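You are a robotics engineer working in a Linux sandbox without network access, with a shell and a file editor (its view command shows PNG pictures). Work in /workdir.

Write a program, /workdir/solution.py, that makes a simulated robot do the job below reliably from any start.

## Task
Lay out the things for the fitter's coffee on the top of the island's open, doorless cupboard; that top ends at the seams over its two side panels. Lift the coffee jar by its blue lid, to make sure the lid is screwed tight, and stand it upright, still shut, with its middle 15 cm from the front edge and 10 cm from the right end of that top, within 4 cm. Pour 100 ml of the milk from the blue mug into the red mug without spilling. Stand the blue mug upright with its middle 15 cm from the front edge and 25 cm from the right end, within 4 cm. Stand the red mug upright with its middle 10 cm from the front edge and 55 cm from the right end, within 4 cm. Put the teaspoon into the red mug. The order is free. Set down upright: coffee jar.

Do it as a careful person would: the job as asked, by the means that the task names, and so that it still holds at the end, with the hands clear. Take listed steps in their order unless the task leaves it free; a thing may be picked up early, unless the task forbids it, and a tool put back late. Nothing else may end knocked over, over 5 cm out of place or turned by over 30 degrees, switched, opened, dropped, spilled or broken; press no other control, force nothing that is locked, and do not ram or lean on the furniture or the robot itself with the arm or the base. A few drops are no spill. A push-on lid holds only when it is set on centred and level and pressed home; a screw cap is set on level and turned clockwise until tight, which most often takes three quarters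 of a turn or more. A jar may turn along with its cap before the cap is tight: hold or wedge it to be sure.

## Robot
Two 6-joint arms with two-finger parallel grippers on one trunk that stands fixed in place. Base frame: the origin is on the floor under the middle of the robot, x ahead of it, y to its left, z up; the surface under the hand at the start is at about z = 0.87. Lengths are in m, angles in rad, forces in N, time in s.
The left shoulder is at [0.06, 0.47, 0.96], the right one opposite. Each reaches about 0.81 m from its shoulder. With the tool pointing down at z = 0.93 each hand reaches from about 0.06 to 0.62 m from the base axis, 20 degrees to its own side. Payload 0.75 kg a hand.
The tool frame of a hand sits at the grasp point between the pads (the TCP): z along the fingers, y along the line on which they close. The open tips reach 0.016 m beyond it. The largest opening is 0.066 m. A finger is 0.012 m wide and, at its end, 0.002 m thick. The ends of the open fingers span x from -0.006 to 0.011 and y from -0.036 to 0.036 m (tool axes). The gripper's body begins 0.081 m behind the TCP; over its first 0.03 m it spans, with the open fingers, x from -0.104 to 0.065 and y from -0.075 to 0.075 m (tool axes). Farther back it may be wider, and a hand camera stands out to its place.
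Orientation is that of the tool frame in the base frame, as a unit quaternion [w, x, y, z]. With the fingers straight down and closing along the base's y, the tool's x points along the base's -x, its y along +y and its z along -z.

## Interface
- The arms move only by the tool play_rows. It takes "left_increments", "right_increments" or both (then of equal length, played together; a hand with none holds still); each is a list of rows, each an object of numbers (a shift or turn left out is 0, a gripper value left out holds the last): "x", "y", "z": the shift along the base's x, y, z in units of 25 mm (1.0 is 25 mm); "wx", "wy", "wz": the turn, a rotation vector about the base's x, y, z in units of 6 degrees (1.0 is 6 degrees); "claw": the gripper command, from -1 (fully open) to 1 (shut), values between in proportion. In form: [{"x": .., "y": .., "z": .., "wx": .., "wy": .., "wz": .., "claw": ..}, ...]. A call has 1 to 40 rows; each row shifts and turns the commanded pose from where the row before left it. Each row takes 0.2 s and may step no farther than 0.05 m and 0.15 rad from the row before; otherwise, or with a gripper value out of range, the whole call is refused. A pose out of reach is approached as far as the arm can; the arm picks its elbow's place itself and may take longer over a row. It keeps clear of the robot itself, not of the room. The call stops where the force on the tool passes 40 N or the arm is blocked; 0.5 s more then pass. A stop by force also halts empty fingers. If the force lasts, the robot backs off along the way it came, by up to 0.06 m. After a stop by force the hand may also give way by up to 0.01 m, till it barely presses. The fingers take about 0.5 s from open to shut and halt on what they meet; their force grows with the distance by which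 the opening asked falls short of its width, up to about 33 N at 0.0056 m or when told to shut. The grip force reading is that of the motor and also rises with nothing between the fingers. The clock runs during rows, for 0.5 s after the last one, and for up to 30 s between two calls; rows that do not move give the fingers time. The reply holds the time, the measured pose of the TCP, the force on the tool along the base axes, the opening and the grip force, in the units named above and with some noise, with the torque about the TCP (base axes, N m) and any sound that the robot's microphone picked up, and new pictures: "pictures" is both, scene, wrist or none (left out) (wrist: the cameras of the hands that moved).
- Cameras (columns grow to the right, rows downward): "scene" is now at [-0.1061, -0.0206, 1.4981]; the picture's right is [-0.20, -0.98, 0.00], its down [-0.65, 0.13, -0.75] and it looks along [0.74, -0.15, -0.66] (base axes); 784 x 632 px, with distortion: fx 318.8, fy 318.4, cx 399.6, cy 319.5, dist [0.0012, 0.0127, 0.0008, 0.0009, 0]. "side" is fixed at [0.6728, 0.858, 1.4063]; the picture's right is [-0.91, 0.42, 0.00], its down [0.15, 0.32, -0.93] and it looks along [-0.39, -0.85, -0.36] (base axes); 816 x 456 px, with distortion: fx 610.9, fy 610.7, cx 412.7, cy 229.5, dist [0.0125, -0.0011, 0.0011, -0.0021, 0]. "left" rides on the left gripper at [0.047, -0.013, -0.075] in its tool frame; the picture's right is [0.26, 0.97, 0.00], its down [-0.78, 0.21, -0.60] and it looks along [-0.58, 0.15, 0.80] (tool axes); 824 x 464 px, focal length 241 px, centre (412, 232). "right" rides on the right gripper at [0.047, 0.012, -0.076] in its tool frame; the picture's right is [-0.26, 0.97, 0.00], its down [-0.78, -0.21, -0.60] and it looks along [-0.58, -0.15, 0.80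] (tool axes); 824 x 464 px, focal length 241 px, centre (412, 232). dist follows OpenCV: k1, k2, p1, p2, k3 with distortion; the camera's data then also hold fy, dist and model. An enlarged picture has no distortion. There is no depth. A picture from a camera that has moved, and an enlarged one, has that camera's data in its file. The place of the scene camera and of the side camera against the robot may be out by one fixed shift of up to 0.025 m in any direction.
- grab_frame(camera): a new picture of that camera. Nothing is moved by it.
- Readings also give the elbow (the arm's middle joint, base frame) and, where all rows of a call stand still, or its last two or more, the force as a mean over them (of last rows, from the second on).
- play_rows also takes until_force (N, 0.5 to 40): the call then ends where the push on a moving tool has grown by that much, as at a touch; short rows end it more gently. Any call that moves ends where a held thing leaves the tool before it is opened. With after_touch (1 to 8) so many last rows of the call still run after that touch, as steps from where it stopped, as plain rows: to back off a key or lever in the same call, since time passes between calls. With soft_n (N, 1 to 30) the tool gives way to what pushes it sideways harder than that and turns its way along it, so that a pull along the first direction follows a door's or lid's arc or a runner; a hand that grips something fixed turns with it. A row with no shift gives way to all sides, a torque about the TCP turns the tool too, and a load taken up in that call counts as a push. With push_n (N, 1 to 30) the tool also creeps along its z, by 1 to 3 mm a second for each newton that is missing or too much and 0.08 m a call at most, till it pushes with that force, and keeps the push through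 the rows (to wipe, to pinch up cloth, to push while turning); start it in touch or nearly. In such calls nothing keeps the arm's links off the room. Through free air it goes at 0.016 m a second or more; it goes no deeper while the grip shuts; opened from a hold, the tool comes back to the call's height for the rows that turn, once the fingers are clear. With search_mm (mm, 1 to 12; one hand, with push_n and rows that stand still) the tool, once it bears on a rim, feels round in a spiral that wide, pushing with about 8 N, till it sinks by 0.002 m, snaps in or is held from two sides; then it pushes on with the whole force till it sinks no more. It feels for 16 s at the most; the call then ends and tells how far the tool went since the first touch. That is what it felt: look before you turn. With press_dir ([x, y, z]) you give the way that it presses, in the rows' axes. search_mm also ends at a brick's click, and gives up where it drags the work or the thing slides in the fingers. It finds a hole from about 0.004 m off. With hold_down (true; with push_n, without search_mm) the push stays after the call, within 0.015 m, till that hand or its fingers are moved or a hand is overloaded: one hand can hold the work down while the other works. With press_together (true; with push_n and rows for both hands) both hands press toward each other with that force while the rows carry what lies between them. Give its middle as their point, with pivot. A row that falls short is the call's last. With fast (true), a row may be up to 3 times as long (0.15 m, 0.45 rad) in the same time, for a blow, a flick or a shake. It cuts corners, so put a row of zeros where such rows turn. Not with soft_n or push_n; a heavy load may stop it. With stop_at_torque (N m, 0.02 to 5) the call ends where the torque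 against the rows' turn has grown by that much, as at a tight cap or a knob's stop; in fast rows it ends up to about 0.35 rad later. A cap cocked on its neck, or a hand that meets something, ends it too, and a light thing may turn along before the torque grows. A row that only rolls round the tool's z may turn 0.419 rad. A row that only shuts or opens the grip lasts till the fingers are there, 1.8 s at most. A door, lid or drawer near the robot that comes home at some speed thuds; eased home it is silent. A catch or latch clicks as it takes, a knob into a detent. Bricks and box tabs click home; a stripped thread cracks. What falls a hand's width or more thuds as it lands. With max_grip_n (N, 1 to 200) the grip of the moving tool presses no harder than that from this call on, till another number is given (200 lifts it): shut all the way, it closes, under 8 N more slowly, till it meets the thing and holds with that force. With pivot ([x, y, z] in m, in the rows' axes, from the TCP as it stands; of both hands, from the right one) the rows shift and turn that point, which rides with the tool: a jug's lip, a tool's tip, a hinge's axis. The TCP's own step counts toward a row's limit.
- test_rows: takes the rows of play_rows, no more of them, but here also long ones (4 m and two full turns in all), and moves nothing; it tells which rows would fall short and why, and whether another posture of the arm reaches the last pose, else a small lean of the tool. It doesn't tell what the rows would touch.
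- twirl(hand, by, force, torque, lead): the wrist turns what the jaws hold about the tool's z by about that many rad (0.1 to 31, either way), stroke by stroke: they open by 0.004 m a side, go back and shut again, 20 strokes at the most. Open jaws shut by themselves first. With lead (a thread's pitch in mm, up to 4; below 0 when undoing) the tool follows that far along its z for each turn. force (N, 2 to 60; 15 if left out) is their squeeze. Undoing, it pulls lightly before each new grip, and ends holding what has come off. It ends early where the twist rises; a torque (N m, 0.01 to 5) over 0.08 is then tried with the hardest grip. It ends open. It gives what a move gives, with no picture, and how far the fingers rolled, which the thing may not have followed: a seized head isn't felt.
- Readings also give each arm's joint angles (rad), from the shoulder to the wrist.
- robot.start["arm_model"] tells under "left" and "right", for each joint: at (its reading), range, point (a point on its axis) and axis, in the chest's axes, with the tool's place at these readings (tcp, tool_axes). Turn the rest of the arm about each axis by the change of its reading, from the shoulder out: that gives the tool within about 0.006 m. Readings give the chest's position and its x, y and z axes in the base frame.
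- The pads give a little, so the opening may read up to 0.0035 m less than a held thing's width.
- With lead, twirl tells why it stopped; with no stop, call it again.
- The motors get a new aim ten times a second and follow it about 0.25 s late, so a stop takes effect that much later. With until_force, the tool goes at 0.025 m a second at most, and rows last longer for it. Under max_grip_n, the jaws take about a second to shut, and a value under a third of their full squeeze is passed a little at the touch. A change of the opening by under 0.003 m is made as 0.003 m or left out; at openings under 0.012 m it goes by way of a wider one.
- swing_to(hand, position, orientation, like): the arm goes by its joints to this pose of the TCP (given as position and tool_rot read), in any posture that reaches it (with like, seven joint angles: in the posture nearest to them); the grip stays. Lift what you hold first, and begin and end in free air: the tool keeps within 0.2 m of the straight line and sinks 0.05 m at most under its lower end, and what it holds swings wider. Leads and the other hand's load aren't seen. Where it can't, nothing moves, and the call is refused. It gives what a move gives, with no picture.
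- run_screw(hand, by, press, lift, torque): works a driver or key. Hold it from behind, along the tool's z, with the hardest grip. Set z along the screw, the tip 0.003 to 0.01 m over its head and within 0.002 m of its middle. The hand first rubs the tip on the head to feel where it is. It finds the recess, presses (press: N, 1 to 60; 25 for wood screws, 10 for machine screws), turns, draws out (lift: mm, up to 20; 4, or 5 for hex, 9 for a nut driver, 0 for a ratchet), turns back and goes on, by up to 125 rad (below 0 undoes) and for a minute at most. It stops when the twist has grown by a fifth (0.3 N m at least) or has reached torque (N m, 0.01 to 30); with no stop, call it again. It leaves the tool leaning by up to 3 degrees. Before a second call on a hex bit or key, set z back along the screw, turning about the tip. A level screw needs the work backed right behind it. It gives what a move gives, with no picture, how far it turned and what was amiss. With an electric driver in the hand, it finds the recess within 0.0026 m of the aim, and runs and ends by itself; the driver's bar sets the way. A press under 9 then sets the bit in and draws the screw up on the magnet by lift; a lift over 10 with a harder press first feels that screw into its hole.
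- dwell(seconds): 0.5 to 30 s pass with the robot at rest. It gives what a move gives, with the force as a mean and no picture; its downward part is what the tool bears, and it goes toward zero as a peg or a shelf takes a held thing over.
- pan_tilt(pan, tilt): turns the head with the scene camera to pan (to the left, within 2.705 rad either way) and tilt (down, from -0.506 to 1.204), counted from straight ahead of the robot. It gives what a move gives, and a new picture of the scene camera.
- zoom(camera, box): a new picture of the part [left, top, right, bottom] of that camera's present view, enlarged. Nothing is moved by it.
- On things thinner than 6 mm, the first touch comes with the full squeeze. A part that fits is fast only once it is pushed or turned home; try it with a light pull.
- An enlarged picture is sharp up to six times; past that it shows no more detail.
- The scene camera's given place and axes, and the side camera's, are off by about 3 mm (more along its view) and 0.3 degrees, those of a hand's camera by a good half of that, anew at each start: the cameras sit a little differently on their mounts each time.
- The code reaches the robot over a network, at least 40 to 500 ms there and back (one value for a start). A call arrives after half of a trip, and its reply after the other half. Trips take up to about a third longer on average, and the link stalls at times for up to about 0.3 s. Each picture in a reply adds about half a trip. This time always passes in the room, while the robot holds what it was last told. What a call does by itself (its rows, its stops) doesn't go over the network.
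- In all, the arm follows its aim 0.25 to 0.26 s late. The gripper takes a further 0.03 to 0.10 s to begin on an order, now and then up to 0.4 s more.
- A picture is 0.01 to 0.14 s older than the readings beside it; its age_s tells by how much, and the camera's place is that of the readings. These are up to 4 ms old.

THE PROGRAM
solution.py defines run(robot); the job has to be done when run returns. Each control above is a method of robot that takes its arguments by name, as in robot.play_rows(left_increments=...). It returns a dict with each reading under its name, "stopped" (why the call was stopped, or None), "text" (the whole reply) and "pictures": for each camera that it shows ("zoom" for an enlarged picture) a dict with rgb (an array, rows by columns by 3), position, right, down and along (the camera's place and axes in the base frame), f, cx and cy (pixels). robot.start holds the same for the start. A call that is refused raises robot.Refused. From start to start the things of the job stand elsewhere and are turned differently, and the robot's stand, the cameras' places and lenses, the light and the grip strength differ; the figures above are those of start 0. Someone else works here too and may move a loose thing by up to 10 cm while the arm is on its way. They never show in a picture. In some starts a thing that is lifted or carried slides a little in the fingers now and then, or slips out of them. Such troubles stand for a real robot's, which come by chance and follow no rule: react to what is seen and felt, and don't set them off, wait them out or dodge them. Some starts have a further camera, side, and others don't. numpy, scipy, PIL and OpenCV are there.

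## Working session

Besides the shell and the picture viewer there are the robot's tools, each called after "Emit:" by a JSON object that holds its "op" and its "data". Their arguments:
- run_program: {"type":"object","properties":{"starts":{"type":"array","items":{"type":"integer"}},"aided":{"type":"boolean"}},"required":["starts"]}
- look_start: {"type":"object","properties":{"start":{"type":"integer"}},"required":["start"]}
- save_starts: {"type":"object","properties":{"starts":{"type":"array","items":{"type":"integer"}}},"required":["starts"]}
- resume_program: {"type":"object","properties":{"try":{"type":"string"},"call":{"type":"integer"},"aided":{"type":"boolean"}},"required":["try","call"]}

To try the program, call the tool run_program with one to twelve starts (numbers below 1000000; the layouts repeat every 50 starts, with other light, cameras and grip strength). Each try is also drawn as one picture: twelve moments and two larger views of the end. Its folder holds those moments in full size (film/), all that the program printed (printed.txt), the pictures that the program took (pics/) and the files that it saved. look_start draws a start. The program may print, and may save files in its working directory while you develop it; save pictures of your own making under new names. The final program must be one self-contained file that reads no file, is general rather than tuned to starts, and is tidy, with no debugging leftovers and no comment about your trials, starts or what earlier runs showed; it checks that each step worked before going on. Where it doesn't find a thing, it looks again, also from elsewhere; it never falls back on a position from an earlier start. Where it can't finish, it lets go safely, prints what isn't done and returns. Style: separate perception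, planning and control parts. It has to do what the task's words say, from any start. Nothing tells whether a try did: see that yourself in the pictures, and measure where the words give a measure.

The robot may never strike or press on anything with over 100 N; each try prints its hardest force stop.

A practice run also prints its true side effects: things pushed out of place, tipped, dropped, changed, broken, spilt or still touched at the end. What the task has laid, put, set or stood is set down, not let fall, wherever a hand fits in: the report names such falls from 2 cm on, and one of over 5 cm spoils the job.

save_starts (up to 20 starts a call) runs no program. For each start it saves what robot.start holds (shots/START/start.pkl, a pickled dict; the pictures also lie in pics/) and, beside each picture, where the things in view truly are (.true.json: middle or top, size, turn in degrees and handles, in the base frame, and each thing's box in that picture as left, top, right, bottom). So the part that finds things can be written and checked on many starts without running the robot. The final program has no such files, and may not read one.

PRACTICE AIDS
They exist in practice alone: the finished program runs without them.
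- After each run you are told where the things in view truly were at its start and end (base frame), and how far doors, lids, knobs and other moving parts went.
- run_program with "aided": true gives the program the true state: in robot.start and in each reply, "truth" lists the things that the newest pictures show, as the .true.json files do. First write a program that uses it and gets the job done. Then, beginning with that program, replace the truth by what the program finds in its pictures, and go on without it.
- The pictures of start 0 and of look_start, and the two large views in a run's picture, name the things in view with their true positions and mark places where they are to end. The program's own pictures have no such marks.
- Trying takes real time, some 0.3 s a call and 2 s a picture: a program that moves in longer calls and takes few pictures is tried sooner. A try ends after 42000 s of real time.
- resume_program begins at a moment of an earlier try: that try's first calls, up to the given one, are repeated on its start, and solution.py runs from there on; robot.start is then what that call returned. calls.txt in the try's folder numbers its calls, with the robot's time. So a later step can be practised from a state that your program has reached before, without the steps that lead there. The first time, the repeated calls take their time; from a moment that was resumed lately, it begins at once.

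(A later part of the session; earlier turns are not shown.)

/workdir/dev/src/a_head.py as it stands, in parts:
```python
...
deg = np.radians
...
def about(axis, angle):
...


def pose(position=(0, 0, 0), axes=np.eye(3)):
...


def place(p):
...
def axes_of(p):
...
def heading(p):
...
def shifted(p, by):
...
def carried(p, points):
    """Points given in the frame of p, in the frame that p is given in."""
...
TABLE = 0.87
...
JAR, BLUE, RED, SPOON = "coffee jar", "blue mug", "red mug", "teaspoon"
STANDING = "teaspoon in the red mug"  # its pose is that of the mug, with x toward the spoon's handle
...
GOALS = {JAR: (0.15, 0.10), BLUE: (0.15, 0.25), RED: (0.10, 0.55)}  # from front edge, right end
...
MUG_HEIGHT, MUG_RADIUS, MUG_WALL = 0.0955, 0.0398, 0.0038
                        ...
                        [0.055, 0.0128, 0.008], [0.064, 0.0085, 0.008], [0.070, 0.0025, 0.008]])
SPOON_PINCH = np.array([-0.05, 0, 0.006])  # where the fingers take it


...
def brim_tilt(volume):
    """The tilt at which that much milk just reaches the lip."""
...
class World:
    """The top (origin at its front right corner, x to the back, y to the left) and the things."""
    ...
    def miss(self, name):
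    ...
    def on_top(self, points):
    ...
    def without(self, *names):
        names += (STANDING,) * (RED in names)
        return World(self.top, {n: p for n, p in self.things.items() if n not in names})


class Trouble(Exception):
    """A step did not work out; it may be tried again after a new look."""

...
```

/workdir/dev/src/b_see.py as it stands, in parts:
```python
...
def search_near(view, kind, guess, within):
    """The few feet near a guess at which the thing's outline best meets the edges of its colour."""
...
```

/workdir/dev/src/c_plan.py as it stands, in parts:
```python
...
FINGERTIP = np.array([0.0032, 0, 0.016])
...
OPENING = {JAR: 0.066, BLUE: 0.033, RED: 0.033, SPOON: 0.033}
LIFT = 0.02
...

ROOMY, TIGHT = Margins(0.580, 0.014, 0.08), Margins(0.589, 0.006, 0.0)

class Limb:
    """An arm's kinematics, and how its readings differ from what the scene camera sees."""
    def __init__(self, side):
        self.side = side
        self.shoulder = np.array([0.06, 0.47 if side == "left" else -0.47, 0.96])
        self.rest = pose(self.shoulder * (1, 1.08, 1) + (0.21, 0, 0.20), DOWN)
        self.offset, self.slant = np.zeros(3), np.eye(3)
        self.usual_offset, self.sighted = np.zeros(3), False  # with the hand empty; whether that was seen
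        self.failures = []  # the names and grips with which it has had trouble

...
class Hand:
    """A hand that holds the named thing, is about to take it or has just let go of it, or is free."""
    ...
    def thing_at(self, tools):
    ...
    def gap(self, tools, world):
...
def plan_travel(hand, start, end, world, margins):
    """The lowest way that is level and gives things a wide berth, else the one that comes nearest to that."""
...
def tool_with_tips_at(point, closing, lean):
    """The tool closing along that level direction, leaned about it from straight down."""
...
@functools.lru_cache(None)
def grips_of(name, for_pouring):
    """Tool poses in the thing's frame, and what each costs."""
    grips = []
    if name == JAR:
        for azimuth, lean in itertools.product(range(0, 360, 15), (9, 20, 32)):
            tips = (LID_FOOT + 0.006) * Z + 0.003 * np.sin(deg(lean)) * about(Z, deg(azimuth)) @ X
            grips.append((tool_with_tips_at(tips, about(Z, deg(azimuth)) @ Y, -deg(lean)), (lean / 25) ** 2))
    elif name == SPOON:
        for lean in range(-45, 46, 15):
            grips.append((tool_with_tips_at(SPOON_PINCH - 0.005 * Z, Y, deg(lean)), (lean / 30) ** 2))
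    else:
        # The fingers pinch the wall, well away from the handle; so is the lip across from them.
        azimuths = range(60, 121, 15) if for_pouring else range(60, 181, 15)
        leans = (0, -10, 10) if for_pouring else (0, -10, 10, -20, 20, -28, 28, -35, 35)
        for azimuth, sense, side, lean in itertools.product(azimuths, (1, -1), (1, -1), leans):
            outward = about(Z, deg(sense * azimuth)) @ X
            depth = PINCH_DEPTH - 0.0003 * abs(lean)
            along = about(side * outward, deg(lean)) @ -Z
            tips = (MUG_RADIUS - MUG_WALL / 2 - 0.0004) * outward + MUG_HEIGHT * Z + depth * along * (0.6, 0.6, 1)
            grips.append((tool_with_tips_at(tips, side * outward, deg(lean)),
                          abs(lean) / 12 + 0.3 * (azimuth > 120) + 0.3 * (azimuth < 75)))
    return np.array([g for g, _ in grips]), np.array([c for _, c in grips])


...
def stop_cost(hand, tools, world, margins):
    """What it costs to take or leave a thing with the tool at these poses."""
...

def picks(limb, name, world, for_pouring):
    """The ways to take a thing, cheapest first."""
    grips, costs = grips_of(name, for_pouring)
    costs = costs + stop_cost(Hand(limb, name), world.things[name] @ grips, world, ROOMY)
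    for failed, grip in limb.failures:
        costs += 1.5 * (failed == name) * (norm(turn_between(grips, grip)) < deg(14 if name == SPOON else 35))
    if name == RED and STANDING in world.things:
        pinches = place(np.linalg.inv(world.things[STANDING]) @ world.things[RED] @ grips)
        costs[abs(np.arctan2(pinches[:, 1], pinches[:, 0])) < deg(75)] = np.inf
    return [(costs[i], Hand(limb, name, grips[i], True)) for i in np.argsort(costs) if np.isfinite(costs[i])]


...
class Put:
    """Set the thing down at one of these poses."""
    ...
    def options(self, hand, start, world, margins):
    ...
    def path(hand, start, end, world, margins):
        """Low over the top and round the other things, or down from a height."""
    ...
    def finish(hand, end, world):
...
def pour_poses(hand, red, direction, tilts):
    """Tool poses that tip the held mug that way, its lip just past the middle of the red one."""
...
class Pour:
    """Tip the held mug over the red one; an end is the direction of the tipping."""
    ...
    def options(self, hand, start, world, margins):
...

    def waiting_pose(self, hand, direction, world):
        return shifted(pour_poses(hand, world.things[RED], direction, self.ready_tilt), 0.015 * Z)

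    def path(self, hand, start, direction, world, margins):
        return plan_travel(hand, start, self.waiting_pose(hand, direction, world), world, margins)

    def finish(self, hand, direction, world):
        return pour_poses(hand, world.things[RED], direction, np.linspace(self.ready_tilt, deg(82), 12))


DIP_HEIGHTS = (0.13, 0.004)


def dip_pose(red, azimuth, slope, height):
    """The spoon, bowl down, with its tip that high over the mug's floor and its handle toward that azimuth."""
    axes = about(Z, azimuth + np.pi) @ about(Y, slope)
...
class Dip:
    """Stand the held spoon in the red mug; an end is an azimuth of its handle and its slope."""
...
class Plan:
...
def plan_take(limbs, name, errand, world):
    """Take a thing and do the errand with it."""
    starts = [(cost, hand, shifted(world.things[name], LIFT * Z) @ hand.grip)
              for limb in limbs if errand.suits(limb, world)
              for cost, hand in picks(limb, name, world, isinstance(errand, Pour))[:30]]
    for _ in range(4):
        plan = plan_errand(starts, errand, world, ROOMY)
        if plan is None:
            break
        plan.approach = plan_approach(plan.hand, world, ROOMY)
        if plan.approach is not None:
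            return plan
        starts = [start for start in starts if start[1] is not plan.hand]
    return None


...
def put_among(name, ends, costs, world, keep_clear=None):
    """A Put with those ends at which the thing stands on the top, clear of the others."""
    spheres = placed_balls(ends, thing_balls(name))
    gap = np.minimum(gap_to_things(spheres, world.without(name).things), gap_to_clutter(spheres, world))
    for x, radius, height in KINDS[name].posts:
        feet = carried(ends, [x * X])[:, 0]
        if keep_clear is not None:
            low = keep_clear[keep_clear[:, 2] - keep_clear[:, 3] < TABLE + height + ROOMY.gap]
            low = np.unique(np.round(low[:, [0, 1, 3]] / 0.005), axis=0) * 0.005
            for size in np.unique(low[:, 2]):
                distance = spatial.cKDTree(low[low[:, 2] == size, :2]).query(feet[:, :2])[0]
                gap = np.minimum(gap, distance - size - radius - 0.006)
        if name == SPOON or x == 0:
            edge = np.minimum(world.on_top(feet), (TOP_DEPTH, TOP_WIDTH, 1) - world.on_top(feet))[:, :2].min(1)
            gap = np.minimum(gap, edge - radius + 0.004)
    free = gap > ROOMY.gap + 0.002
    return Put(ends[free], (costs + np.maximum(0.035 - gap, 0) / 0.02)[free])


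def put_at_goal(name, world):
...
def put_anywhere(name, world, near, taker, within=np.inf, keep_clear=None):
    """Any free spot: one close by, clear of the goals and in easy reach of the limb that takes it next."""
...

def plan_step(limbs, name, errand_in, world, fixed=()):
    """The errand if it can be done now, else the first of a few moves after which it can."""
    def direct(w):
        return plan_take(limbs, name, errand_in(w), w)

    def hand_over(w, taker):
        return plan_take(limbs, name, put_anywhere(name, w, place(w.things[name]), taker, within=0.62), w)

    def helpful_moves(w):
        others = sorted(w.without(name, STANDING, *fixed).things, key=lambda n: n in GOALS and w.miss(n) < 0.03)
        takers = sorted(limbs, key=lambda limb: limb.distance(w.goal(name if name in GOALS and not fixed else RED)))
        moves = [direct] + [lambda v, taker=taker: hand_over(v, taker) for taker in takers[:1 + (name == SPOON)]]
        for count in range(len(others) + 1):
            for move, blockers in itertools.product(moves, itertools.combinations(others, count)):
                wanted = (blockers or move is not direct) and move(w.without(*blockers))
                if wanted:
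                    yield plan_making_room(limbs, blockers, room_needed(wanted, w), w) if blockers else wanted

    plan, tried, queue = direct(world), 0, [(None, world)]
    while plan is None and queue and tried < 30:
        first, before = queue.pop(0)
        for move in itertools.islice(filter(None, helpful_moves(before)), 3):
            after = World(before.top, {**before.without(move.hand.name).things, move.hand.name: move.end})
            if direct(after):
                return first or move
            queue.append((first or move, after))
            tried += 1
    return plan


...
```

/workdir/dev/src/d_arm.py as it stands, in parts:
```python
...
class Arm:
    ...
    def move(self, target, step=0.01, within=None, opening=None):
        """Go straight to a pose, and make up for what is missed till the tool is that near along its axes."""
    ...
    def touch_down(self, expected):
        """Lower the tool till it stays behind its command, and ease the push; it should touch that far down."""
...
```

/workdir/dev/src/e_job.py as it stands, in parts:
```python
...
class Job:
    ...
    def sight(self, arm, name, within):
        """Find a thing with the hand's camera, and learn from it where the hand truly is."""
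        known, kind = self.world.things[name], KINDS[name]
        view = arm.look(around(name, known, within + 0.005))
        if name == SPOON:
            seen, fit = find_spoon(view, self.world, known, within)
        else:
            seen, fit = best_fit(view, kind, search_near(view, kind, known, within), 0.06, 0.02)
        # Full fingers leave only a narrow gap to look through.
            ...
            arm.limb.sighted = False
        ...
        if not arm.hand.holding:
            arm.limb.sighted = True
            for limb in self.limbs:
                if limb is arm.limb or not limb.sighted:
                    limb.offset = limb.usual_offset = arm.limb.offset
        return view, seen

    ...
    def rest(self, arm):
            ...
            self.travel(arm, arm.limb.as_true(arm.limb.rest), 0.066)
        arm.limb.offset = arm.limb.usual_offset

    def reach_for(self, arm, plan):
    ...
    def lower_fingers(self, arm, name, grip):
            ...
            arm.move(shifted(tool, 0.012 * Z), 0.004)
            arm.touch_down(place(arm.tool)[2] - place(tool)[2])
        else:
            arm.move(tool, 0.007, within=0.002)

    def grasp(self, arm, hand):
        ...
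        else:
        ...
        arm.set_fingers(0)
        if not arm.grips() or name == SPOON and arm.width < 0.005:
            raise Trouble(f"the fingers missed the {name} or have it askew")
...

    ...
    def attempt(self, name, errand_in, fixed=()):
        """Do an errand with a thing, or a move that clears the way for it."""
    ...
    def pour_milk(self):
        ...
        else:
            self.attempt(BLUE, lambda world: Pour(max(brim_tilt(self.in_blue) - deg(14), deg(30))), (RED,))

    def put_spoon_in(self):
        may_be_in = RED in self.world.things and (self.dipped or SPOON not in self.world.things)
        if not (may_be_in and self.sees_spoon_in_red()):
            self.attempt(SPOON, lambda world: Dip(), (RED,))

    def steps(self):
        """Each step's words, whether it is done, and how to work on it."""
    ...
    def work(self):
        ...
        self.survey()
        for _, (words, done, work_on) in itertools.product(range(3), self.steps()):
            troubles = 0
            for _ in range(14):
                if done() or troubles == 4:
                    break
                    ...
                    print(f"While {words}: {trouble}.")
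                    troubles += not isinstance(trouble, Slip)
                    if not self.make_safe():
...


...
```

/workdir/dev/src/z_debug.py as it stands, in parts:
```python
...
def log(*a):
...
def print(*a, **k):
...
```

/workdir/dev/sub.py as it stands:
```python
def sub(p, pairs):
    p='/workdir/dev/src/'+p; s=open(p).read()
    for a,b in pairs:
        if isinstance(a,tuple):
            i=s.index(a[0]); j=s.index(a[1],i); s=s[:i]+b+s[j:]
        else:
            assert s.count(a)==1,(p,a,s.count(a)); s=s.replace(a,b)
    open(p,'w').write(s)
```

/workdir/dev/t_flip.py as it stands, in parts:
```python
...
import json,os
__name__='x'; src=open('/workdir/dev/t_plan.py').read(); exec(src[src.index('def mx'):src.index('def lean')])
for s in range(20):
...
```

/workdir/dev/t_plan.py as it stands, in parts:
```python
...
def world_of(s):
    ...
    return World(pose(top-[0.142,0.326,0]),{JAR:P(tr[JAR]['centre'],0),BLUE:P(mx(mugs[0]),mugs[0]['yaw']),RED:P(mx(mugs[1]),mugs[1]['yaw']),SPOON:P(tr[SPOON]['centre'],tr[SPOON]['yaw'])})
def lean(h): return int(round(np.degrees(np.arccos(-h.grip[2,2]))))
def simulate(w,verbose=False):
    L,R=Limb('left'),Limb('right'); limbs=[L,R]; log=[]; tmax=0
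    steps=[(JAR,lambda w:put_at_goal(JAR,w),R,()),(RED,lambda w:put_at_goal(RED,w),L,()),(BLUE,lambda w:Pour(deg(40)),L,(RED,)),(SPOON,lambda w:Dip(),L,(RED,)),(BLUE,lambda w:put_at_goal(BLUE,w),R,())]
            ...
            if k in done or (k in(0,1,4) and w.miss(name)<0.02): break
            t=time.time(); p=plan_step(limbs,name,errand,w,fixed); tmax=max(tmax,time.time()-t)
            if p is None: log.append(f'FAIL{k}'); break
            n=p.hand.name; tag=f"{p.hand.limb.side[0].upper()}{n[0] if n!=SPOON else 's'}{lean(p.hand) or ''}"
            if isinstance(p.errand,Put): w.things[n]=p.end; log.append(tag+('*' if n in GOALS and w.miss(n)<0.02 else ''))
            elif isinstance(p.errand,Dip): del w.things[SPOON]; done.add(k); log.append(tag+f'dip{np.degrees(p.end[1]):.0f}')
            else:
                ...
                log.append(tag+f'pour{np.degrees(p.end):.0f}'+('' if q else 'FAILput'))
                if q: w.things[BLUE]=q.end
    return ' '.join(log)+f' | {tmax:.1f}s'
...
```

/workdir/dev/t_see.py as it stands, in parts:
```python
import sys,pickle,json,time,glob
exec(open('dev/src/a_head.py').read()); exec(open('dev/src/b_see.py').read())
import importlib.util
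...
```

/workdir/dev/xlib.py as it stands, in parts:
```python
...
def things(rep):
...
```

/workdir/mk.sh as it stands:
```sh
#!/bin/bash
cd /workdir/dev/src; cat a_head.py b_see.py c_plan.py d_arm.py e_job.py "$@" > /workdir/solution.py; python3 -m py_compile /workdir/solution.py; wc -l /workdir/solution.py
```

```bash
cd /workdir; cat > /tmp/e.py <<'EOF'
exec(open('/workdir/dev/sub.py').read())
sub('a_head.py',[("SPOON_PINCH = np.array([-0.05, 0, 0.006])  # where the fingers take it\n",
'''SPOON_PINCH = np.array([-0.047, 0, 0.0065])  # where the fingers take it for the mug
SPOON_ARCH = np.array([-0.02, 0, 0.011])     # and where to move it
''')])
sub('c_plan.py',[
("        self.usual_offset, self.sighted = np.zeros(3), False  # with the hand empty; whether that was seen\n",
 "        self.usual_error, self.sighted = (self.offset, self.slant), False  # with the hand empty\n"),
('''def grips_of(name, for_pouring):
    """Tool poses in the thing's frame, and what each costs."""''','''def grips_of(name, to_tip):
    """Tool poses in the frame of a thing that is to be tipped or only moved, and what each costs."""'''),
('''        for lean in range(-45, 46, 15):
            grips.append((tool_with_tips_at(SPOON_PINCH - 0.005 * Z, Y, deg(lean)), (lean / 30) ** 2))
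''','''        tips = SPOON_PINCH - 0.0055 * Z if to_tip else SPOON_ARCH - 0.007 * Z
        grips = [(tool_with_tips_at(tips, Y, deg(lean)), (lean / 30) ** 2) for lean in range(-45, 46, 15)]
'''),
("range(60, 121, 15) if for_pouring else","range(60, 121, 15) if to_tip else"),
("(0, -10, 10) if for_pouring else","(0, -10, 10) if to_tip else"),
('''def picks(limb, name, world, for_pouring):
    """The ways to take a thing, cheapest first."""
    grips, costs = grips_of(name, for_pouring)
''','''def picks(limb, name, world, to_tip):
    """The ways to take a thing, cheapest first."""
    if name == SPOON and to_tip:
        # Here the fingers close along the top; one that is near the edge would catch on it.
        fingers = carried(world.things[SPOON], SPOON_PINCH + np.outer((0.5, -0.5), OPENING[SPOON] * Y))
        if world.on_top(fingers)[:, 0].min() < 0.012:
            return []
    grips, costs = grips_of(name, to_tip)
'''),
("picks(limb, name, world, isinstance(errand, Pour))","picks(limb, name, world, not isinstance(errand, Put))"),
("            gap = np.minimum(gap, edge - radius + 0.004)\n","            gap = np.minimum(gap, edge - radius + (-0.012 if name == SPOON else 0.004))\n"),
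(("    def waiting_pose(self, hand, direction, world):","    def finish(self, hand, direction, world):"),
'''    def path(self, hand, start, direction, world, margins):
        """Like any full mug it stays low till it is beside the red one, where there is room for that."""
        red = world.things[RED]
        waiting = shifted(pour_poses(hand, red, direction, self.ready_tilt), 0.015 * Z)
        upright = about(np.cross(Z, about(Z, direction) @ X), -self.ready_tilt) @ axes_of(hand.thing_at(waiting))
        beside = pose(place(red) - (2 * MUG_RADIUS + 0.03) * about(Z, direction) @ X, upright)
        low = place(hand.thing_at(start))[2] < TABLE + 0.05 and hand.gap(shifted(beside, LIFT * Z) @ hand.grip, world) > margins.gap
        across = Put.path(hand, start, beside, world, margins) if low else None
        up = None if across is None else plan_travel(hand, across[-1], waiting, world, margins)
        return plan_travel(hand, start, waiting, world, margins) if up is None else np.concatenate([across, up[1:]])

'''),
])
sub('e_job.py',[
("search_near(view, kind, known, within), 0.06, 0.02)","search_near(view, kind, known, within), 0.03 if arm.hand.holding else 0.06, 0.02)"),
('''            arm.limb.sighted = True
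            for limb in self.limbs:
                if limb is arm.limb or not limb.sighted:
                    limb.offset = limb.usual_offset = arm.limb.offset
''','''            arm.limb.sighted, arm.limb.usual_error = True, (arm.limb.offset, arm.limb.slant)
            for limb in self.limbs:
                if not limb.sighted:
                    limb.offset, limb.usual_error = arm.limb.offset, (arm.limb.offset, limb.slant)
'''),
("        arm.limb.offset = arm.limb.usual_offset\n","        arm.limb.offset, arm.limb.slant = arm.limb.usual_error\n"),
('''            arm.touch_down(place(arm.tool)[2] - place(tool)[2])
''','''            arm.touch_down(carried(arm.tool, FINGERTIP)[2] - TABLE - 0.001)
            clearance = carried(grip, FINGERTIP)[2]
            if clearance > 0.002:
                arm.move(shifted(arm.tool, clearance * Z), within=0.0013)
'''),
("name == SPOON and arm.width < 0.005:","name == SPOON and arm.width < 0.0045:"),
('''        else:
            self.attempt(BLUE, lambda world: Pour(max(brim_tilt(self.in_blue) - deg(14), deg(30))), (RED,))
''','''            return
        try:
            self.attempt(BLUE, lambda world: Pour(max(brim_tilt(self.in_blue) - deg(14), deg(30))), (RED,))
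        except Slip:
            self.gauged = False
            raise
'''),
("for _, (words, done, work_on) in itertools.product(range(3), self.steps()):","for patience, (words, done, work_on) in itertools.product((5, 3, 2), self.steps()):"),
("if done() or troubles == 4:","if done() or troubles >= patience:"),
("troubles += not isinstance(trouble, Slip)","troubles += 0.5 if isinstance(trouble, Slip) else 1"),
("            for _ in range(14):\n","            for _ in range(20):\n"),
])
EOF
python3 /tmp/e.py; grep -n "waiting_pose\|usual_offset" dev/src/*.py dev/*.py; time python3 dev/t_plan.py 0 1 2 3 4 5 6 7 8 9 10 11 12 13 14 15 16 17 18 19
```

```text
dev/solution_019.py:718:        self.usual_offset, self.sighted = np.zeros(3), False  # with the hand empty; whether that was seen
dev/solution_019.py:1066:    def waiting_pose(self, hand, direction, world):
dev/solution_019.py:1070:        return plan_travel(hand, start, self.waiting_pose(hand, direction, world), world, margins)
dev/solution_019.py:1581:                    limb.offset = limb.usual_offset = arm.limb.offset
dev/solution_019.py:1619:        arm.limb.offset = arm.limb.usual_offset
0 [ 0.258 -0.451] Rc9* Rr28* Lbpour70 Rs15 Rsdip74 Lr Lb10 Rb* Lr* | 6.3s
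1 [ 0.208 -0.401] Rc9* Lr* Lbpour70 Rsdip74 Rb35* | 0.4s
2 [ 0.258 -0.401] Rc9* Lb Lr10* Lb10pour70 Rsdip74 Rb28* | 1.7s
3 [ 0.308 -0.351] Rc20* Lr10* Lbpour70 Ls15dip74 Rb35* | 0.3s
4 [ 0.258 -0.351] Rc9* Lb Lr* Lbpour70 Lb Rs15 Lb Lsdip74 Lb10 Rb* | 6.9s
5 [ 0.258 -0.401] Rc9* Lb Lr* Lbpour70 Rs15 Lb Rsdip81 Lb10 Rb* | 2.2s
6 [ 0.208 -0.451] Rc9* Lb Lr10* Lbpour70 Rsdip74 Rb* | 1.8s
7 [ 0.308 -0.401] Rc32* Lr35* Lb20 Lb10pour70 Rsdip81 Rb35* | 0.6s
8 [ 0.258 -0.351] Rc32* Lb Lr10* Lbpour70 Lb Rs15 Lsdip74 Lb10 Rb* | 4.2s
9 [ 0.208 -0.451] Rc9* Lr20* Lbpour70 Ls15dip74 Rb28* | 0.3s
10 [ 0.258 -0.451] Rc9* Lb Lr35* Lbpour70 Rs15 Rb Rsdip74 Rb* | 2.8s
11 [ 0.258 -0.401] Rc9* Lr20* Lbpour70 Rs15 Lb Rsdip74 Lb10 Rb* | 2.8s
12 [ 0.258 -0.401] Rc9* Lr10* Lbpour70 Rs Lb Rsdip74 Lb10 Rb* | 2.5s
13 [ 0.208 -0.451] Rc9* Lb Lr* Lbpour70 Rs15 Rc9 Rs15dip81 Rb* Rc9* | 2.6s
14 [ 0.258 -0.351] Rc20* Lb Lr* Lbpour70 Ls15dip74 Lb10 Rb* | 1.4s
15 [ 0.258 -0.351] Rc9* Lr20* Lbpour70 Ls15dip74 Rb28* | 0.4s
16 [ 0.258 -0.451] Rc9* Lb Rr28* Lb10pour70 Rsdip74 Rb20* | 0.8s
17 [ 0.308 -0.401] Rc20* Lr35* Lbpour70 Rsdip74 Lb20 Rb* | 0.4s
18 [ 0.308 -0.351] Rc32* Lb Lr* Lbpour70 Lb Rs15 Rs15 Lsdip74 Lb Rb20* | 5.1s
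19 [ 0.258 -0.451] Rc9* Lb Lr20* Lbpour70 Rsdip74 Lb20 Rb* | 1.5s
real	1m41.279s
user	1m38.460s
sys	0m1.043s
```

```bash
cd /workdir; cat > /tmp/t.py <<'EOF'
import sys; __name__='x'; exec(open('/workdir/dev/t_plan.py').read())
for tx,ty in [(0.258,-0.451),(0.308,-0.351)] if sys.argv[1]=='a' else [(0.258,-0.351),(0.258,-0.401)]:
  top=pose((tx,ty,TABLE)); w=World(top); limbs=[Limb('left'),Limb('right')]
  at=lambda x,y,h: top@pose((x,y,0),about(Z,deg(h)))
  for blue in ((0.15,0.25,0),(0.14,0.43,0)):
    w.things={JAR:at(.15,.1,0),RED:at(.1,.545,110),BLUE:at(*blue)}
    print(tx,ty,'blue',blue)
    for x in (0.08,0.13,0.18):
      row=''
      for y in np.arange(0.2,0.50,0.04):
        c=''
        for h in (-90,-45,0,45,90):
          p=at(x,y,h)
          if not len(put_among(SPOON,p[None],np.zeros(1),w).ends): c+='#'; continue
          w.things[SPOON]=p; pl=plan_take(limbs,SPOON,Dip(),w); del w.things[SPOON]; c+=pl.hand.limb.side[0].upper() if pl else '.'
        row+=f' {y*100:.0f}:'+c
      print(x,row,flush=True)
EOF
python3 /tmp/t.py a > /tmp/a.txt & python3 /tmp/t.py b > /tmp/b.txt; wait; cat /tmp/a.txt /tmp/b.txt
```

```text
0.258 -0.451 blue (0.15, 0.25, 0)
0.08  20:.#### 24:.###. 28:###R. 32:R##.. 36:RR#R. 40:..#R. 44:#.### 48:#####
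0.13  20:##### 24:##### 28:##### 32:##R.# 36:#.R.# 40:..R.. 44:##LR# 48:##.##
0.18  20:##### 24:##### 28:##### 32:##.## 36:#.R.# 40:..R.. 44:...RR 48:.#.RR
0.258 -0.451 blue (0.14, 0.43, 0)
0.08  20:R##.. 24:RR#R. 28:.R#RR 32:.L#RR 36:#L### 40:##### 44:##### 48:#####
0.13  20:##..# 24:RRR.. 28:..RRR 32:#.RR# 36:##R## 40:##### 44:##### 48:#####
0.18  20:#R.## 24:R.R.. 28:..RRR 32:#.RR# 36:##.## 40:##### 44:##### 48:#####
0.308 -0.351 blue (0.15, 0.25, 0)
0.08  20:.#### 24:.###. 28:###.. 32:L##.. 36:LL#.. 40:..#L. 44:#.### 48:#####
0.13  20:##### 24:##### 28:##### 32:##L.# 36:#.L.# 40:..L.. 44:##LL# 48:##.##
0.18  20:##### 24:##### 28:##### 32:##.## 36:#.L.# 40:..L.. 44:..... 48:.#.L.
0.308 -0.351 blue (0.14, 0.43, 0)
0.08  20:.##.. 24:.L#.. 28:.L#.. 32:.L#.. 36:#L### 40:##### 44:##### 48:#####
0.13  20:##..# 24:.L... 28:..... 32:#.L.# 36:##L## 40:##### 44:##### 48:#####
0.18  20:#..## 24:..... 28:..... 32:#...# 36:##.## 40:##### 44:##### 48:#####
0.258 -0.351 blue (0.15, 0.25, 0)
0.08  20:.#### 24:.###. 28:###.. 32:L##.. 36:LL#L. 40:..#L. 44:#.### 48:#####
0.13  20:##### 24:##### 28:##### 32:##L.# 36:#.L.# 40:..L.. 44:##LL# 48:##.##
0.18  20:##### 24:##### 28:##### 32:##.## 36:#.L.# 40:.LL.. 44:...L. 48:.#.L.
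0.258 -0.351 blue (0.14, 0.43, 0)
0.08  20:L##.. 24:LL#.. 28:.L#.. 32:.L#.. 36:#L### 40:##### 44:##### 48:#####
0.13  20:##..# 24:.L... 28:..... 32:#.L.# 36:##L## 40:##### 44:##### 48:#####
0.18  20:#..## 24:..... 28:..... 32:#.L.# 36:##.## 40:##### 44:##### 48:#####
0.258 -0.401 blue (0.15, 0.25, 0)
0.08  20:.#### 24:.###. 28:###R. 32:L##.. 36:LL#R. 40:..#R. 44:#.### 48:#####
0.13  20:##### 24:##### 28:##### 32:##..# 36:#.L.# 40:..L.. 44:##LR# 48:##.##
0.18  20:##### 24:##### 28:##### 32:##.## 36:#.L.# 40:..L.. 44:....R 48:.#...
0.258 -0.401 blue (0.14, 0.43, 0)
0.08  20:R##.. 24:RL#R. 28:.L#RR 32:.L#RR 36:#L### 40:##### 44:##### 48:#####
0.13  20:##..# 24:RRR.. 28:..RRR 32:#.RR# 36:##L## 40:##### 44:##### 48:#####
0.18  20:#..## 24:R.R.. 28:..RRR 32:#..R# 36:##.## 40:##### 44:##### 48:#####
```

```bash
cd /workdir; cat > /tmp/e.py <<'EOF'
exec(open('/workdir/dev/sub.py').read())
sub('c_plan.py',[
('''def plan_step(limbs,''','''def dip_costs(limb, spoons, world):
    """What it would cost that limb to take the spoon from each of these poses and stand it in the mug."""
    costs = np.full(len(spoons), np.inf)
    for grip, cost in zip(*grips_of(SPOON, True)):
        hand = Hand(limb, SPOON, grip, True)
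        cost += min(more for more, _ in Dip().options(hand, limb.rest, world, ROOMY))
        if np.isfinite(cost):
            costs = np.minimum(costs, cost + stop_cost(hand, spoons @ grip, world.without(SPOON), ROOMY))
    return costs


def plan_step(limbs,'''),
('''        return plan_take(limbs, name, put_anywhere(name, w, place(w.things[name]), taker, within=0.62), w)
''','''        put = put_anywhere(name, w, place(w.things[name]), taker, within=0.62)
        if name == SPOON:
            put.costs += np.minimum(dip_costs(taker, put.ends, w), 15)
        return plan_take(limbs, name, put, w)
'''),
])
EOF
python3 /tmp/e.py; (python3 dev/t_plan.py 0 4 5 8 10 > /tmp/a.txt & python3 dev/t_plan.py 11 12 13 18 > /tmp/b.txt; wait; cat /tmp/a.txt /tmp/b.txt)
```

```text
0 [ 0.258 -0.451] Rc9* Rr28* Lbpour70 Rs15 Rsdip74 Lr Lb10 Rb* Lr* | 5.9s
4 [ 0.258 -0.351] Rc9* Lb Lr* Lbpour70 Lb Rs15 Ls15dip74 Lb10 Rb* | 7.1s
5 [ 0.258 -0.401] Rc9* Lb Lr* Lbpour70 Rs15 Lb Rsdip81 Lb10 Rb* | 2.6s
8 [ 0.258 -0.351] Rc32* Lb Lr10* Lbpour70 Rs15 Ls30dip74 Rb20* | 1.6s
10 [ 0.258 -0.451] Rc9* Lb Lr35* Lbpour70 Rs15 Rb Rsdip74 Rb* | 3.4s
11 [ 0.258 -0.401] Rc9* Lr20* Lbpour70 Rs15 Lb Rsdip74 Lb10 Rb* | 3.4s
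12 [ 0.258 -0.401] Rc9* Lr10* Lbpour70 Rs Rs30 Ls15dip74 Rb* | 2.0s
13 [ 0.208 -0.451] Rc9* Lb Lr* Lbpour70 Rs30 Ls15dip74 Rb* | 1.8s
18 [ 0.308 -0.351] Rc32* Lb Lr* Lbpour70 Lb Ls Lsdip74 Lb Rb20* | 3.2s
```

```bash
cd /workdir; python3 - <<'EOF'
s=open('/workdir/dev/t_plan.py').read()
s=s.replace("""log.append(tag+('*' if n in GOALS and w.miss(n)<0.02 else ''))""","""log.append(tag+('*' if n in GOALS and w.miss(n)<0.02 else at(w,n)))""")
s=s.replace("if q: w.things[BLUE]=q.end","if q: w.things[BLUE]=q.end; log[-1]+=at(w,BLUE)")
s=s.replace("def lean(h)","def at(w,n): p=w.on_top(place(w.things[n])); return f'({p[0]*100:.0f},{p[1]*100:.0f},{np.degrees(heading(w.things[n])):.0f})'\ndef lean(h)")
s=s.replace("log=[]; tmax=0","log=['s'+at(w,SPOON)]; tmax=0")
s=s.replace("f'dip{np.degrees(p.end[1]):.0f}'","f'dip{np.degrees(p.end[0]):.0f}/{np.degrees(p.end[1]):.0f}'")
open('/workdir/dev/t_plan.py','w').write(s)
EOF
(python3 dev/t_plan.py 0 4 5 10 > /tmp/a.txt & python3 dev/t_plan.py 11 12 18 > /tmp/b.txt; wait; cat /tmp/a.txt /tmp/b.txt)
```

```text
0 [ 0.258 -0.451] s(5,39,-88) Rc9* Rr28* Lbpour70(21,57,20) Rs15(11,39,-20) Rsdip90/74 Lr(5,57,80) Lb10(7,43,-20) Rb* Lr* | 6.2s
4 [ 0.258 -0.351] s(10,25,124) Rc9* Lb(21,59,20) Lr* Lbpour70(7,39,-60) Lb(16,45,-40) Rs15(7,33,-60) Ls15dip285/74 Lb10(7,33,-60) Rb* | 7.0s
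5 [ 0.258 -0.401] s(4,23,-49) Rc9* Lb(21,57,120) Lr* Lbpour70(7,41,20) Rs15(9,33,40) Lb(21,57,20) Rsdip90/81 Lb10(7,37,0) Rb* | 2.5s
10 [ 0.258 -0.451] s(4,17,68) Rc9* Lb(23,59,40) Lr35* Lbpour70(7,43,40) Rs15(5,29,80) Rb(21,29,20) Rsdip30/74 Rb* | 3.0s
11 [ 0.258 -0.401] s(4,31,-65) Rc9* Lr20* Lbpour70(7,41,20) Rs15(14,27,40) Lb(21,57,20) Rsdip45/74 Lb10(7,37,0) Rb* | 3.5s
12 [ 0.258 -0.401] s(10,25,112) Rc9* Lr10* Lbpour70(7,41,20) Rs(11,25,40) Rs30(21,41,-100) Ls15dip15/74 Rb* | 2.1s
18 [ 0.308 -0.351] s(2,37,-81) Rc32* Lb(9,37,-120) Lr* Lbpour70(9,41,-100) Lb(21,57,-120) Ls(5,37,-80) Lsdip15/74 Lb(7,39,-140) Rb20* | 3.2s
```

```bash
cd /workdir; sed -i 's/Margins(0.580, 0.014, 0.08), Margins(0.589, 0.006, 0.0)/Margins(0.580, 0.011, 0.08), Margins(0.589, 0.005, 0.0)/' dev/src/c_plan.py; (python3 dev/t_plan.py 0 1 2 3 4 5 6 7 8 9 > /tmp/a.txt & python3 dev/t_plan.py 10 11 12 13 14 15 16 17 18 19 > /tmp/b.txt; wait; cat /tmp/a.txt /tmp/b.txt)
```

```text
0 [ 0.258 -0.451] s(5,39,-88) Rc9* Rr28* Lbpour70(21,57,20) Rs15(11,39,-20) Rsdip90/74 Lr(5,57,80) Lb10(7,43,-20) Rb* Lr* | 5.8s
1 [ 0.208 -0.401] s(7,32,177) Rc9* Lr* Lbpour70(17,45,-60) Rsdip45/74 Rb20* | 0.4s
2 [ 0.258 -0.401] s(8,28,175) Rc9* Lb(23,53,-100) Lr10* Lbpour70(16,45,-120) Rsdip45/74 Rb28* | 1.6s
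3 [ 0.308 -0.351] s(9,29,-23) Rc20* Lr10* Lbpour70(5,45,-60) Ls15dip270/74 Rb35* | 0.3s
4 [ 0.258 -0.351] s(10,25,124) Rc9* Lb(21,59,20) Lr* Lbpour70(7,39,-60) Lb(16,45,-40) Rs15(7,33,-60) Ls15dip285/74 Lb10(7,33,-60) Rb* | 6.4s
5 [ 0.258 -0.401] s(4,23,-49) Rc9* Lb(21,57,120) Lr* Lbpour70(7,41,20) Rs15(9,33,40) Lb(21,57,20) Rsdip90/81 Lb10(7,37,0) Rb* | 2.7s
6 [ 0.208 -0.451] s(8,31,151) Rc9* Lb(23,59,40) Lr10* Lbpour70(14,45,60) Rsdip30/74 Rb* | 1.7s
7 [ 0.308 -0.401] s(7,27,92) Rc32* Lr35* Lb10pour70(12,45,60) Rsdip30/81 Rb28* | 0.3s
8 [ 0.258 -0.351] s(6,30,124) Rc32* Lb(23,59,80) Lr10* Lbpour70(7,43,140) Rs15(11,29,0) Ls30dip255/74 Rb20* | 1.5s
9 [ 0.208 -0.451] s(4,31,-99) Rc9* Lr20* Lbpour70(21,51,-160) Ls15dip0/74 Rb28* | 0.3s
10 [ 0.258 -0.451] s(4,17,68) Rc9* Lb(21,59,20) Lr35* Lbpour70(5,43,40) Rs15(5,29,80) Rb(21,29,20) Rsdip30/74 Rb* | 3.3s
11 [ 0.258 -0.401] s(4,31,-65) Rc9* Lr20* Lbpour70(7,41,20) Rs15(14,27,40) Lb(21,57,20) Rsdip45/74 Lb10(7,37,0) Rb* | 3.3s
12 [ 0.258 -0.401] s(10,25,112) Rc9* Lr10* Lbpour70(7,41,20) Rs(11,25,40) Rs30(21,41,-100) Ls15dip15/74 Rb* | 2.1s
13 [ 0.208 -0.451] s(6,22,135) Rc9* Lb(21,59,160) Lr* Lbpour70(7,43,40) Rs15(21,43,-100) Ls15dip0/74 Rb* | 1.7s
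14 [ 0.258 -0.351] s(8,27,-72) Rc20* Lb(23,59,60) Lr* Lbpour70(17,43,80) Ls15dip0/74 Rb35* | 1.4s
15 [ 0.258 -0.351] s(5,23,-83) Rc9* Lr20* Lbpour70(5,43,120) Ls15dip0/74 Rb20* | 0.4s
16 [ 0.258 -0.451] s(5,25,122) Rc9* Lb(21,59,-80) Rr28* Lb10pour70(17,47,-40) Rsdip30/74 Rb20* | 0.8s
17 [ 0.308 -0.401] s(3,29,98) Rc20* Lr35* Lbpour70(21,57,20) Rsdip45/74 Lb20(7,37,0) Rb* | 0.4s
18 [ 0.308 -0.351] s(2,37,-81) Rc32* Lb(9,37,-120) Lr* Lbpour70(9,41,-100) Lb(21,57,-120) Ls(5,37,-80) Lsdip15/74 Lb(7,39,-140) Rb20* | 3.2s
19 [ 0.258 -0.451] s(6,35,180) Rc9* Lb(21,59,20) Lr20* Lbpour70(21,57,0) Rsdip30/74 Lb20(7,39,-20) Rb* | 1.6s
```

```bash
cd /workdir; sed -i 's/Margins(0.580, 0.011, 0.08), Margins(0.589, 0.005, 0.0)/Margins(0.580, 0.012, 0.08), Margins(0.589, 0.006, 0.0)/' dev/src/c_plan.py; cat > /tmp/t.py <<'EOF'
import sys; __name__='x'; exec(open('/workdir/dev/t_plan.py').read())
w=world_of(0); limbs=[L,R]=[Limb('left'),Limb('right')]
A=lambda x,y,h: w.top@pose((x,y,0),about(Z,deg(h)))
for name,errand in((JAR,put_at_goal),(RED,put_at_goal)):
    p=plan_step(limbs,name,lambda w:errand(name,w),w); w.things[name]=p.end; print(name,at(w,name))
print(at(w,BLUE)); w.things[BLUE]=A(.208,.57,20); del w.things[SPOON]
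print([len(picks(l,BLUE,w,False)) for l in limbs])
put=put_anywhere(BLUE,w,place(w.things[BLUE]),R,within=0.62); print(len(put.ends), np.unique(np.round(w.on_top(place(put.ends))[:,:2]*100),axis=0).tolist()[-30:])
p=plan_take(limbs,BLUE,put,w); print(p and w.on_top(place(p.end)))
if p: w.things[BLUE]=p.end; print(plan_take(limbs,BLUE,put_at_goal(BLUE,w),w) is not None)
EOF
python3 /tmp/t.py
```

```text
coffee jar (15,10,-15)
red mug (10,54,75)
(20,55,5)
[65, 0]
2680 [[19.0, 41.0], [19.0, 43.0], [19.0, 45.0], [21.0, 19.0], [21.0, 21.0], [21.0, 23.0], [21.0, 25.0], [21.0, 27.0], [21.0, 29.0], [21.0, 31.0], [21.0, 33.0], [21.0, 35.0], [21.0, 37.0], [21.0, 39.0], [21.0, 41.0], [21.0, 43.0], [23.0, 17.0], [23.0, 19.0], [23.0, 21.0], [23.0, 23.0], [23.0, 25.0], [23.0, 27.0], [23.0, 29.0], [23.0, 31.0], [23.0, 33.0], [23.0, 35.0], [23.0, 37.0], [23.0, 39.0], [23.0, 41.0], [23.0, 43.0]]
None
```

```bash
cd /workdir; cat > /tmp/e.py <<'EOF'
exec(open('/workdir/dev/sub.py').read())
sub('a_head.py',[('''        return World(self.top, {n: p for n, p in self.things.items() if n not in names})
''','''        return World(self.top, {n: p for n, p in self.things.items() if n not in names})

    def after(self, plan):
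        return World(self.top, {**self.without(plan.hand.name).things, plan.hand.name: plan.end})
''')])
sub('c_plan.py',[
(('''    def hand_over(w, taker):''','''    def helpful_moves(w):'''),''),
("[lambda v, taker=taker: hand_over(v, taker) for taker in takers[:1 + (name == SPOON)]]","[functools.partial(plan_hand_over, limbs, name, taker) for taker in takers[:1 + (name == SPOON)]]"),
('''            after = World(before.top, {**before.without(move.hand.name).things, move.hand.name: move.end})
            if direct(after):
                return first or move
            queue.append((first or move, after))
''','''            if direct(before.after(move)):
                return first or move
            queue.append((first or move, before.after(move)))
'''),
('''def plan_step(limbs,''','''def plan_hand_over(limbs, name, taker, world):
    """Move a thing to where the taker can go on with it."""
    put = put_anywhere(name, world, place(world.things[name]), taker, within=0.62)
    if name == SPOON:
        in_the_way = world.on_top(place(put.ends))[:, 1] > 0.33  # of the blue mug, which changes hands there
        put.costs += np.minimum(dip_costs(taker, put.ends, world), 15) + 3 * in_the_way
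    return plan_take(limbs, name, put, world)


def plan_spoon_ready(limbs, world):
    """A move after which the spoon can go straight into the red mug; None if it needs none or none is found."""
    def ready(w):
        return plan_take(limbs, SPOON, Dip(), w.without(BLUE))

    if SPOON not in world.things or ready(world):
        return None
    moves = filter(None, (plan_hand_over(limbs, SPOON, taker, world) for taker in limbs))
    return next((move for move in moves if ready(world.after(move))), None)


def plan_step(limbs,'''),
])
s=open('/workdir/dev/t_plan.py').read()
s=s.replace("t=time.time(); p=plan_step(limbs,name,errand,w,fixed);","t=time.time(); p=(k==2 and attempt==0 and plan_spoon_ready(limbs,w)) or plan_step(limbs,name,errand,w,fixed);")
open('/workdir/dev/t_plan.py','w').write(s)
EOF
python3 /tmp/e.py;  (python3 dev/t_plan.py 0 4 5 8 10 > /tmp/a.txt & python3 dev/t_plan.py 11 12 13 18 > /tmp/b.txt; wait; cat /tmp/a.txt /tmp/b.txt)
```

```text
0 [ 0.258 -0.451] s(5,39,-88) Rc9* Rr28* Rs15(11,39,-20) Lbpour70(21,55,20) Ls15dip255/74 Lb20(7,39,0) Rb* | 0.5s
4 [ 0.258 -0.351] s(10,25,124) Rc9* Lb(21,59,20) Lr* Rs15(7,33,-80) Lbpour70(19,43,-100) Lsdip15/74 Lb10(7,33,-120) Rb* | 6.8s
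5 [ 0.258 -0.401] s(4,23,-49) Rc9* Lb(21,57,120) Lr* Rs(7,33,-80) Lbpour70(19,49,-40) Ls15dip0/74 Lb10(7,37,-60) Rb* | 1.7s
8 [ 0.258 -0.351] s(6,30,124) Rc32* Lb(23,59,80) Lr10* Rs15(7,33,-80) Lbpour70(19,43,80) Lsdip15/74 Rb35* | 1.5s
10 [ 0.258 -0.451] s(4,17,68) Rc9* Lb(23,59,40) Lr35* Rs(11,39,-20) Lbpour70(21,57,20) Ls15dip255/74 Lb10(7,41,20) Rb* | 1.8s
11 [ 0.258 -0.401] s(4,31,-65) Rc9* Lr20* Rs(7,33,-80) Lbpour70(19,49,-40) Ls15dip0/74 Lb10(7,37,-60) Rb* | 0.6s
12 [ 0.258 -0.401] s(10,25,112) Rc9* Lr10* Rs15(7,33,-80) Lbpour70(19,49,-40) Ls15dip0/74 Lb10(7,37,-60) Rb* | 0.5s
13 [ 0.208 -0.451] s(6,22,135) Rc9* Lb(21,59,160) Lr* Rs15(11,39,-20) Lbpour70(19,49,0) Ls15dip255/74 Rb20* | 1.8s
18 [ 0.308 -0.351] s(2,37,-81) Rc32* Lb(9,37,-120) Lr* Lbpour70(9,41,-100) Lb(21,57,-120) Rs15(7,33,-80) Ls15dip0/74 Lb(7,39,-140) Rb20* | 3.1s
```

```bash
cd /workdir; python3 - <<'EOF'
s=open('/workdir/dev/t_plan.py').read()
s=s.replace("del w.things[SPOON]; done.add(k);","del w.things[SPOON]; w.things[STANDING]=pose(place(w.things[RED]),about(Z,p.end[0])); done.add(k);")
s=s.replace("if isinstance(p.errand,Put): w.things[n]=p.end;","if isinstance(p.errand,Put) and n==RED and STANDING in w.things: w.things[STANDING]=p.end@np.linalg.inv(w.things[RED])@w.things[STANDING]\n            if isinstance(p.errand,Put): w.things[n]=p.end;")
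open('/workdir/dev/t_plan.py','w').write(s)
EOF
(timeout 560 python3 dev/t_plan.py 0 4 5 8 10 17 19 20 21 22 23 24 25 26 27 28 29 30 31 > /tmp/a.txt & timeout 560 python3 dev/t_plan.py 11 12 13 18 32 33 34 35 36 37 38 39 40 41 42 43 44 45 > /tmp/b.txt; wait; cat /tmp/a.txt /tmp/b.txt | sed 's/([-0-9,]*)//g')
```

```text
0 [ 0.258 -0.451] s Rc9* Rr28* Rs15 Lbpour70 Ls15dip255/74 Lr Lb10 Rb* Lr* | 5.6s
4 [ 0.258 -0.351] s Rc9* Lb Lr* Rs15 Lbpour70 Lsdip15/74 Lb10 Rb* | 6.5s
5 [ 0.258 -0.401] s Rc9* Lb Lr* Rs Lbpour70 Ls15dip0/74 Lb Rb* | 1.8s
8 [ 0.258 -0.351] s Rc32* Lb Lr10* Rs15 Lbpour70 Lsdip15/74 Rb35* | 1.5s
10 [ 0.258 -0.451] s Rc9* Lb Lr35* Rs Lbpour70 Ls15dip255/74 Lr Lb Rb* Lr* | 6.4s
17 [ 0.308 -0.401] s Rc20* Lr35* Lbpour70 Rsdip45/74 Lb Rb10* | 2.0s
19 [ 0.258 -0.451] s Rc9* Lb Lr20* Lbpour70 Rsdip30/74 Lb28 Rb* | 1.5s
20 [ 0.258 -0.451] s Rc9* Rr10 Lr20* Rs15 Lbpour70 Ls15dip255/74 Lb20 Rb10* | 2.0s
21 [ 0.208 -0.401] s Rc9* Lr* Lbpour70 Rsdip45/74 Rb10* | 0.4s
22 [ 0.258 -0.401] s Rc9* Lr10* Rs Lb10pour70 Ls15dip0/74 Rb35* | 0.3s
23 [ 0.308 -0.351] s Rc20* Lb Lr10* Rs15 Lbpour70 Ls15dip15/74 Lb28 Rb* | 1.4s
24 [ 0.258 -0.351] s Rc9* Lb Lr10* Lbpour70 Lb Rs15 Ls15dip270/74 Lb35* | 3.3s
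25 [ 0.258 -0.401] s Rc9* Lr* Lbpour70 Rc9 Rs30 Ls15dip15/74 Rb10* Rc9* | 2.8s
26 [ 0.208 -0.451] s Rc9* Lb Lr28* Lbpour70 Rs15dip45/74 Rb* | 1.3s
27 [ 0.308 -0.401] s Rc9* Lr35* Lb10pour70 Ls30dip345/74 FAIL4 FAIL4 | 5.9s
28 [ 0.258 -0.351] s Rc9* Lr20* Rs Lbpour70 Lsdip15/74 Rb35* | 0.4s
29 [ 0.208 -0.451] s Rc9* Lr* Lbpour70 Rsdip30/74 Rb* | 0.4s
30 [ 0.258 -0.451] s Rc9* Rr Lb Lr* Rs45 Lbpour70 Ls15dip255/74 Lr Lb Rb* Lr* | 6.5s
31 [ 0.258 -0.401] s Rc9* Lb Lr10* Lbpour70 Rsdip90/81 Lb Rb* | 1.5s
11 [ 0.258 -0.401] s Rc9* Lr20* Rs Lbpour70 Ls15dip0/74 Lb Rb* | 0.6s
12 [ 0.258 -0.401] s Rc9* Lr10* Rs15 Lbpour70 Ls15dip0/74 Lb Rb* | 0.6s
13 [ 0.208 -0.451] s Rc9* Lb Lr* Rs15 Lbpour70 Ls15dip255/74 Rb28* | 1.8s
18 [ 0.308 -0.351] s Rc32* Lb Lr* Lbpour70 Lb Rs15 Ls15dip0/74 Lr Lb20 Rb* Lr* | 7.2s
32 [ 0.258 -0.401] s Rc9* Lr10* Rs30 Lbpour70 Ls15dip0/74 Rb28* | 0.4s
33 [ 0.208 -0.451] s Rc9* Lb Lr* Rs30 Lbpour70 Ls15dip0/74 Rb* | 2.3s
34 [ 0.258 -0.351] s Rc20* Lb Lr20* Ls45 Lbpour70 Ls15dip0/74 Lb Rb* | 1.6s
35 [ 0.258 -0.351] s Rc9* Lb Lr28* Lbpour70 Ls30dip300/74 Rb20* | 2.7s
36 [ 0.258 -0.451] s Rc9* Lb Rr28* Lbpour70 Rsdip30/74 Rr35 Lb10 Rb* Lr28* | 7.3s
37 [ 0.308 -0.401] s Rc20* Lb Lr20* Lb10pour70 Ls30dip345/74 Lb28 Rb* | 1.5s
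38 [ 0.308 -0.351] s Rc20* Lb Lr10* Lbpour70 Lb Ls15 Rs30 Ls15dip0/74 Lr Lb20 Rb* Lr* | 7.7s
39 [ 0.258 -0.451] s Rc9* Lb Lr10* Lbpour70 Rsdip90/74 Lb20 Rb* | 1.6s
40 [ 0.258 -0.451] s Rc9* Rr Lr* Lb10 Lbpour70 Rsdip30/74 Lb20 Rb* | 0.6s
41 [ 0.208 -0.401] s Rc9* Lr10* Lbpour70 Rsdip90/74 Lb Rb* | 0.8s
42 [ 0.258 -0.401] s Rc9* Lb Lr* Lbpour70 Rsdip45/74 Rb28* | 1.8s
43 [ 0.308 -0.351] s Rc9* Lb Lr* Rs15 Lbpour70 Ls15dip0/74 Lb35 Rb* | 1.6s
44 [ 0.258 -0.351] s Rc9* Lb Lr* Rs15 Lbpour70 Lsdip15/74 Rb35* | 1.7s
45 [ 0.258 -0.401] s Rc9* Lb Lr10* Lbpour70 Rs15dip45/81 Rb20* | 1.7s
```

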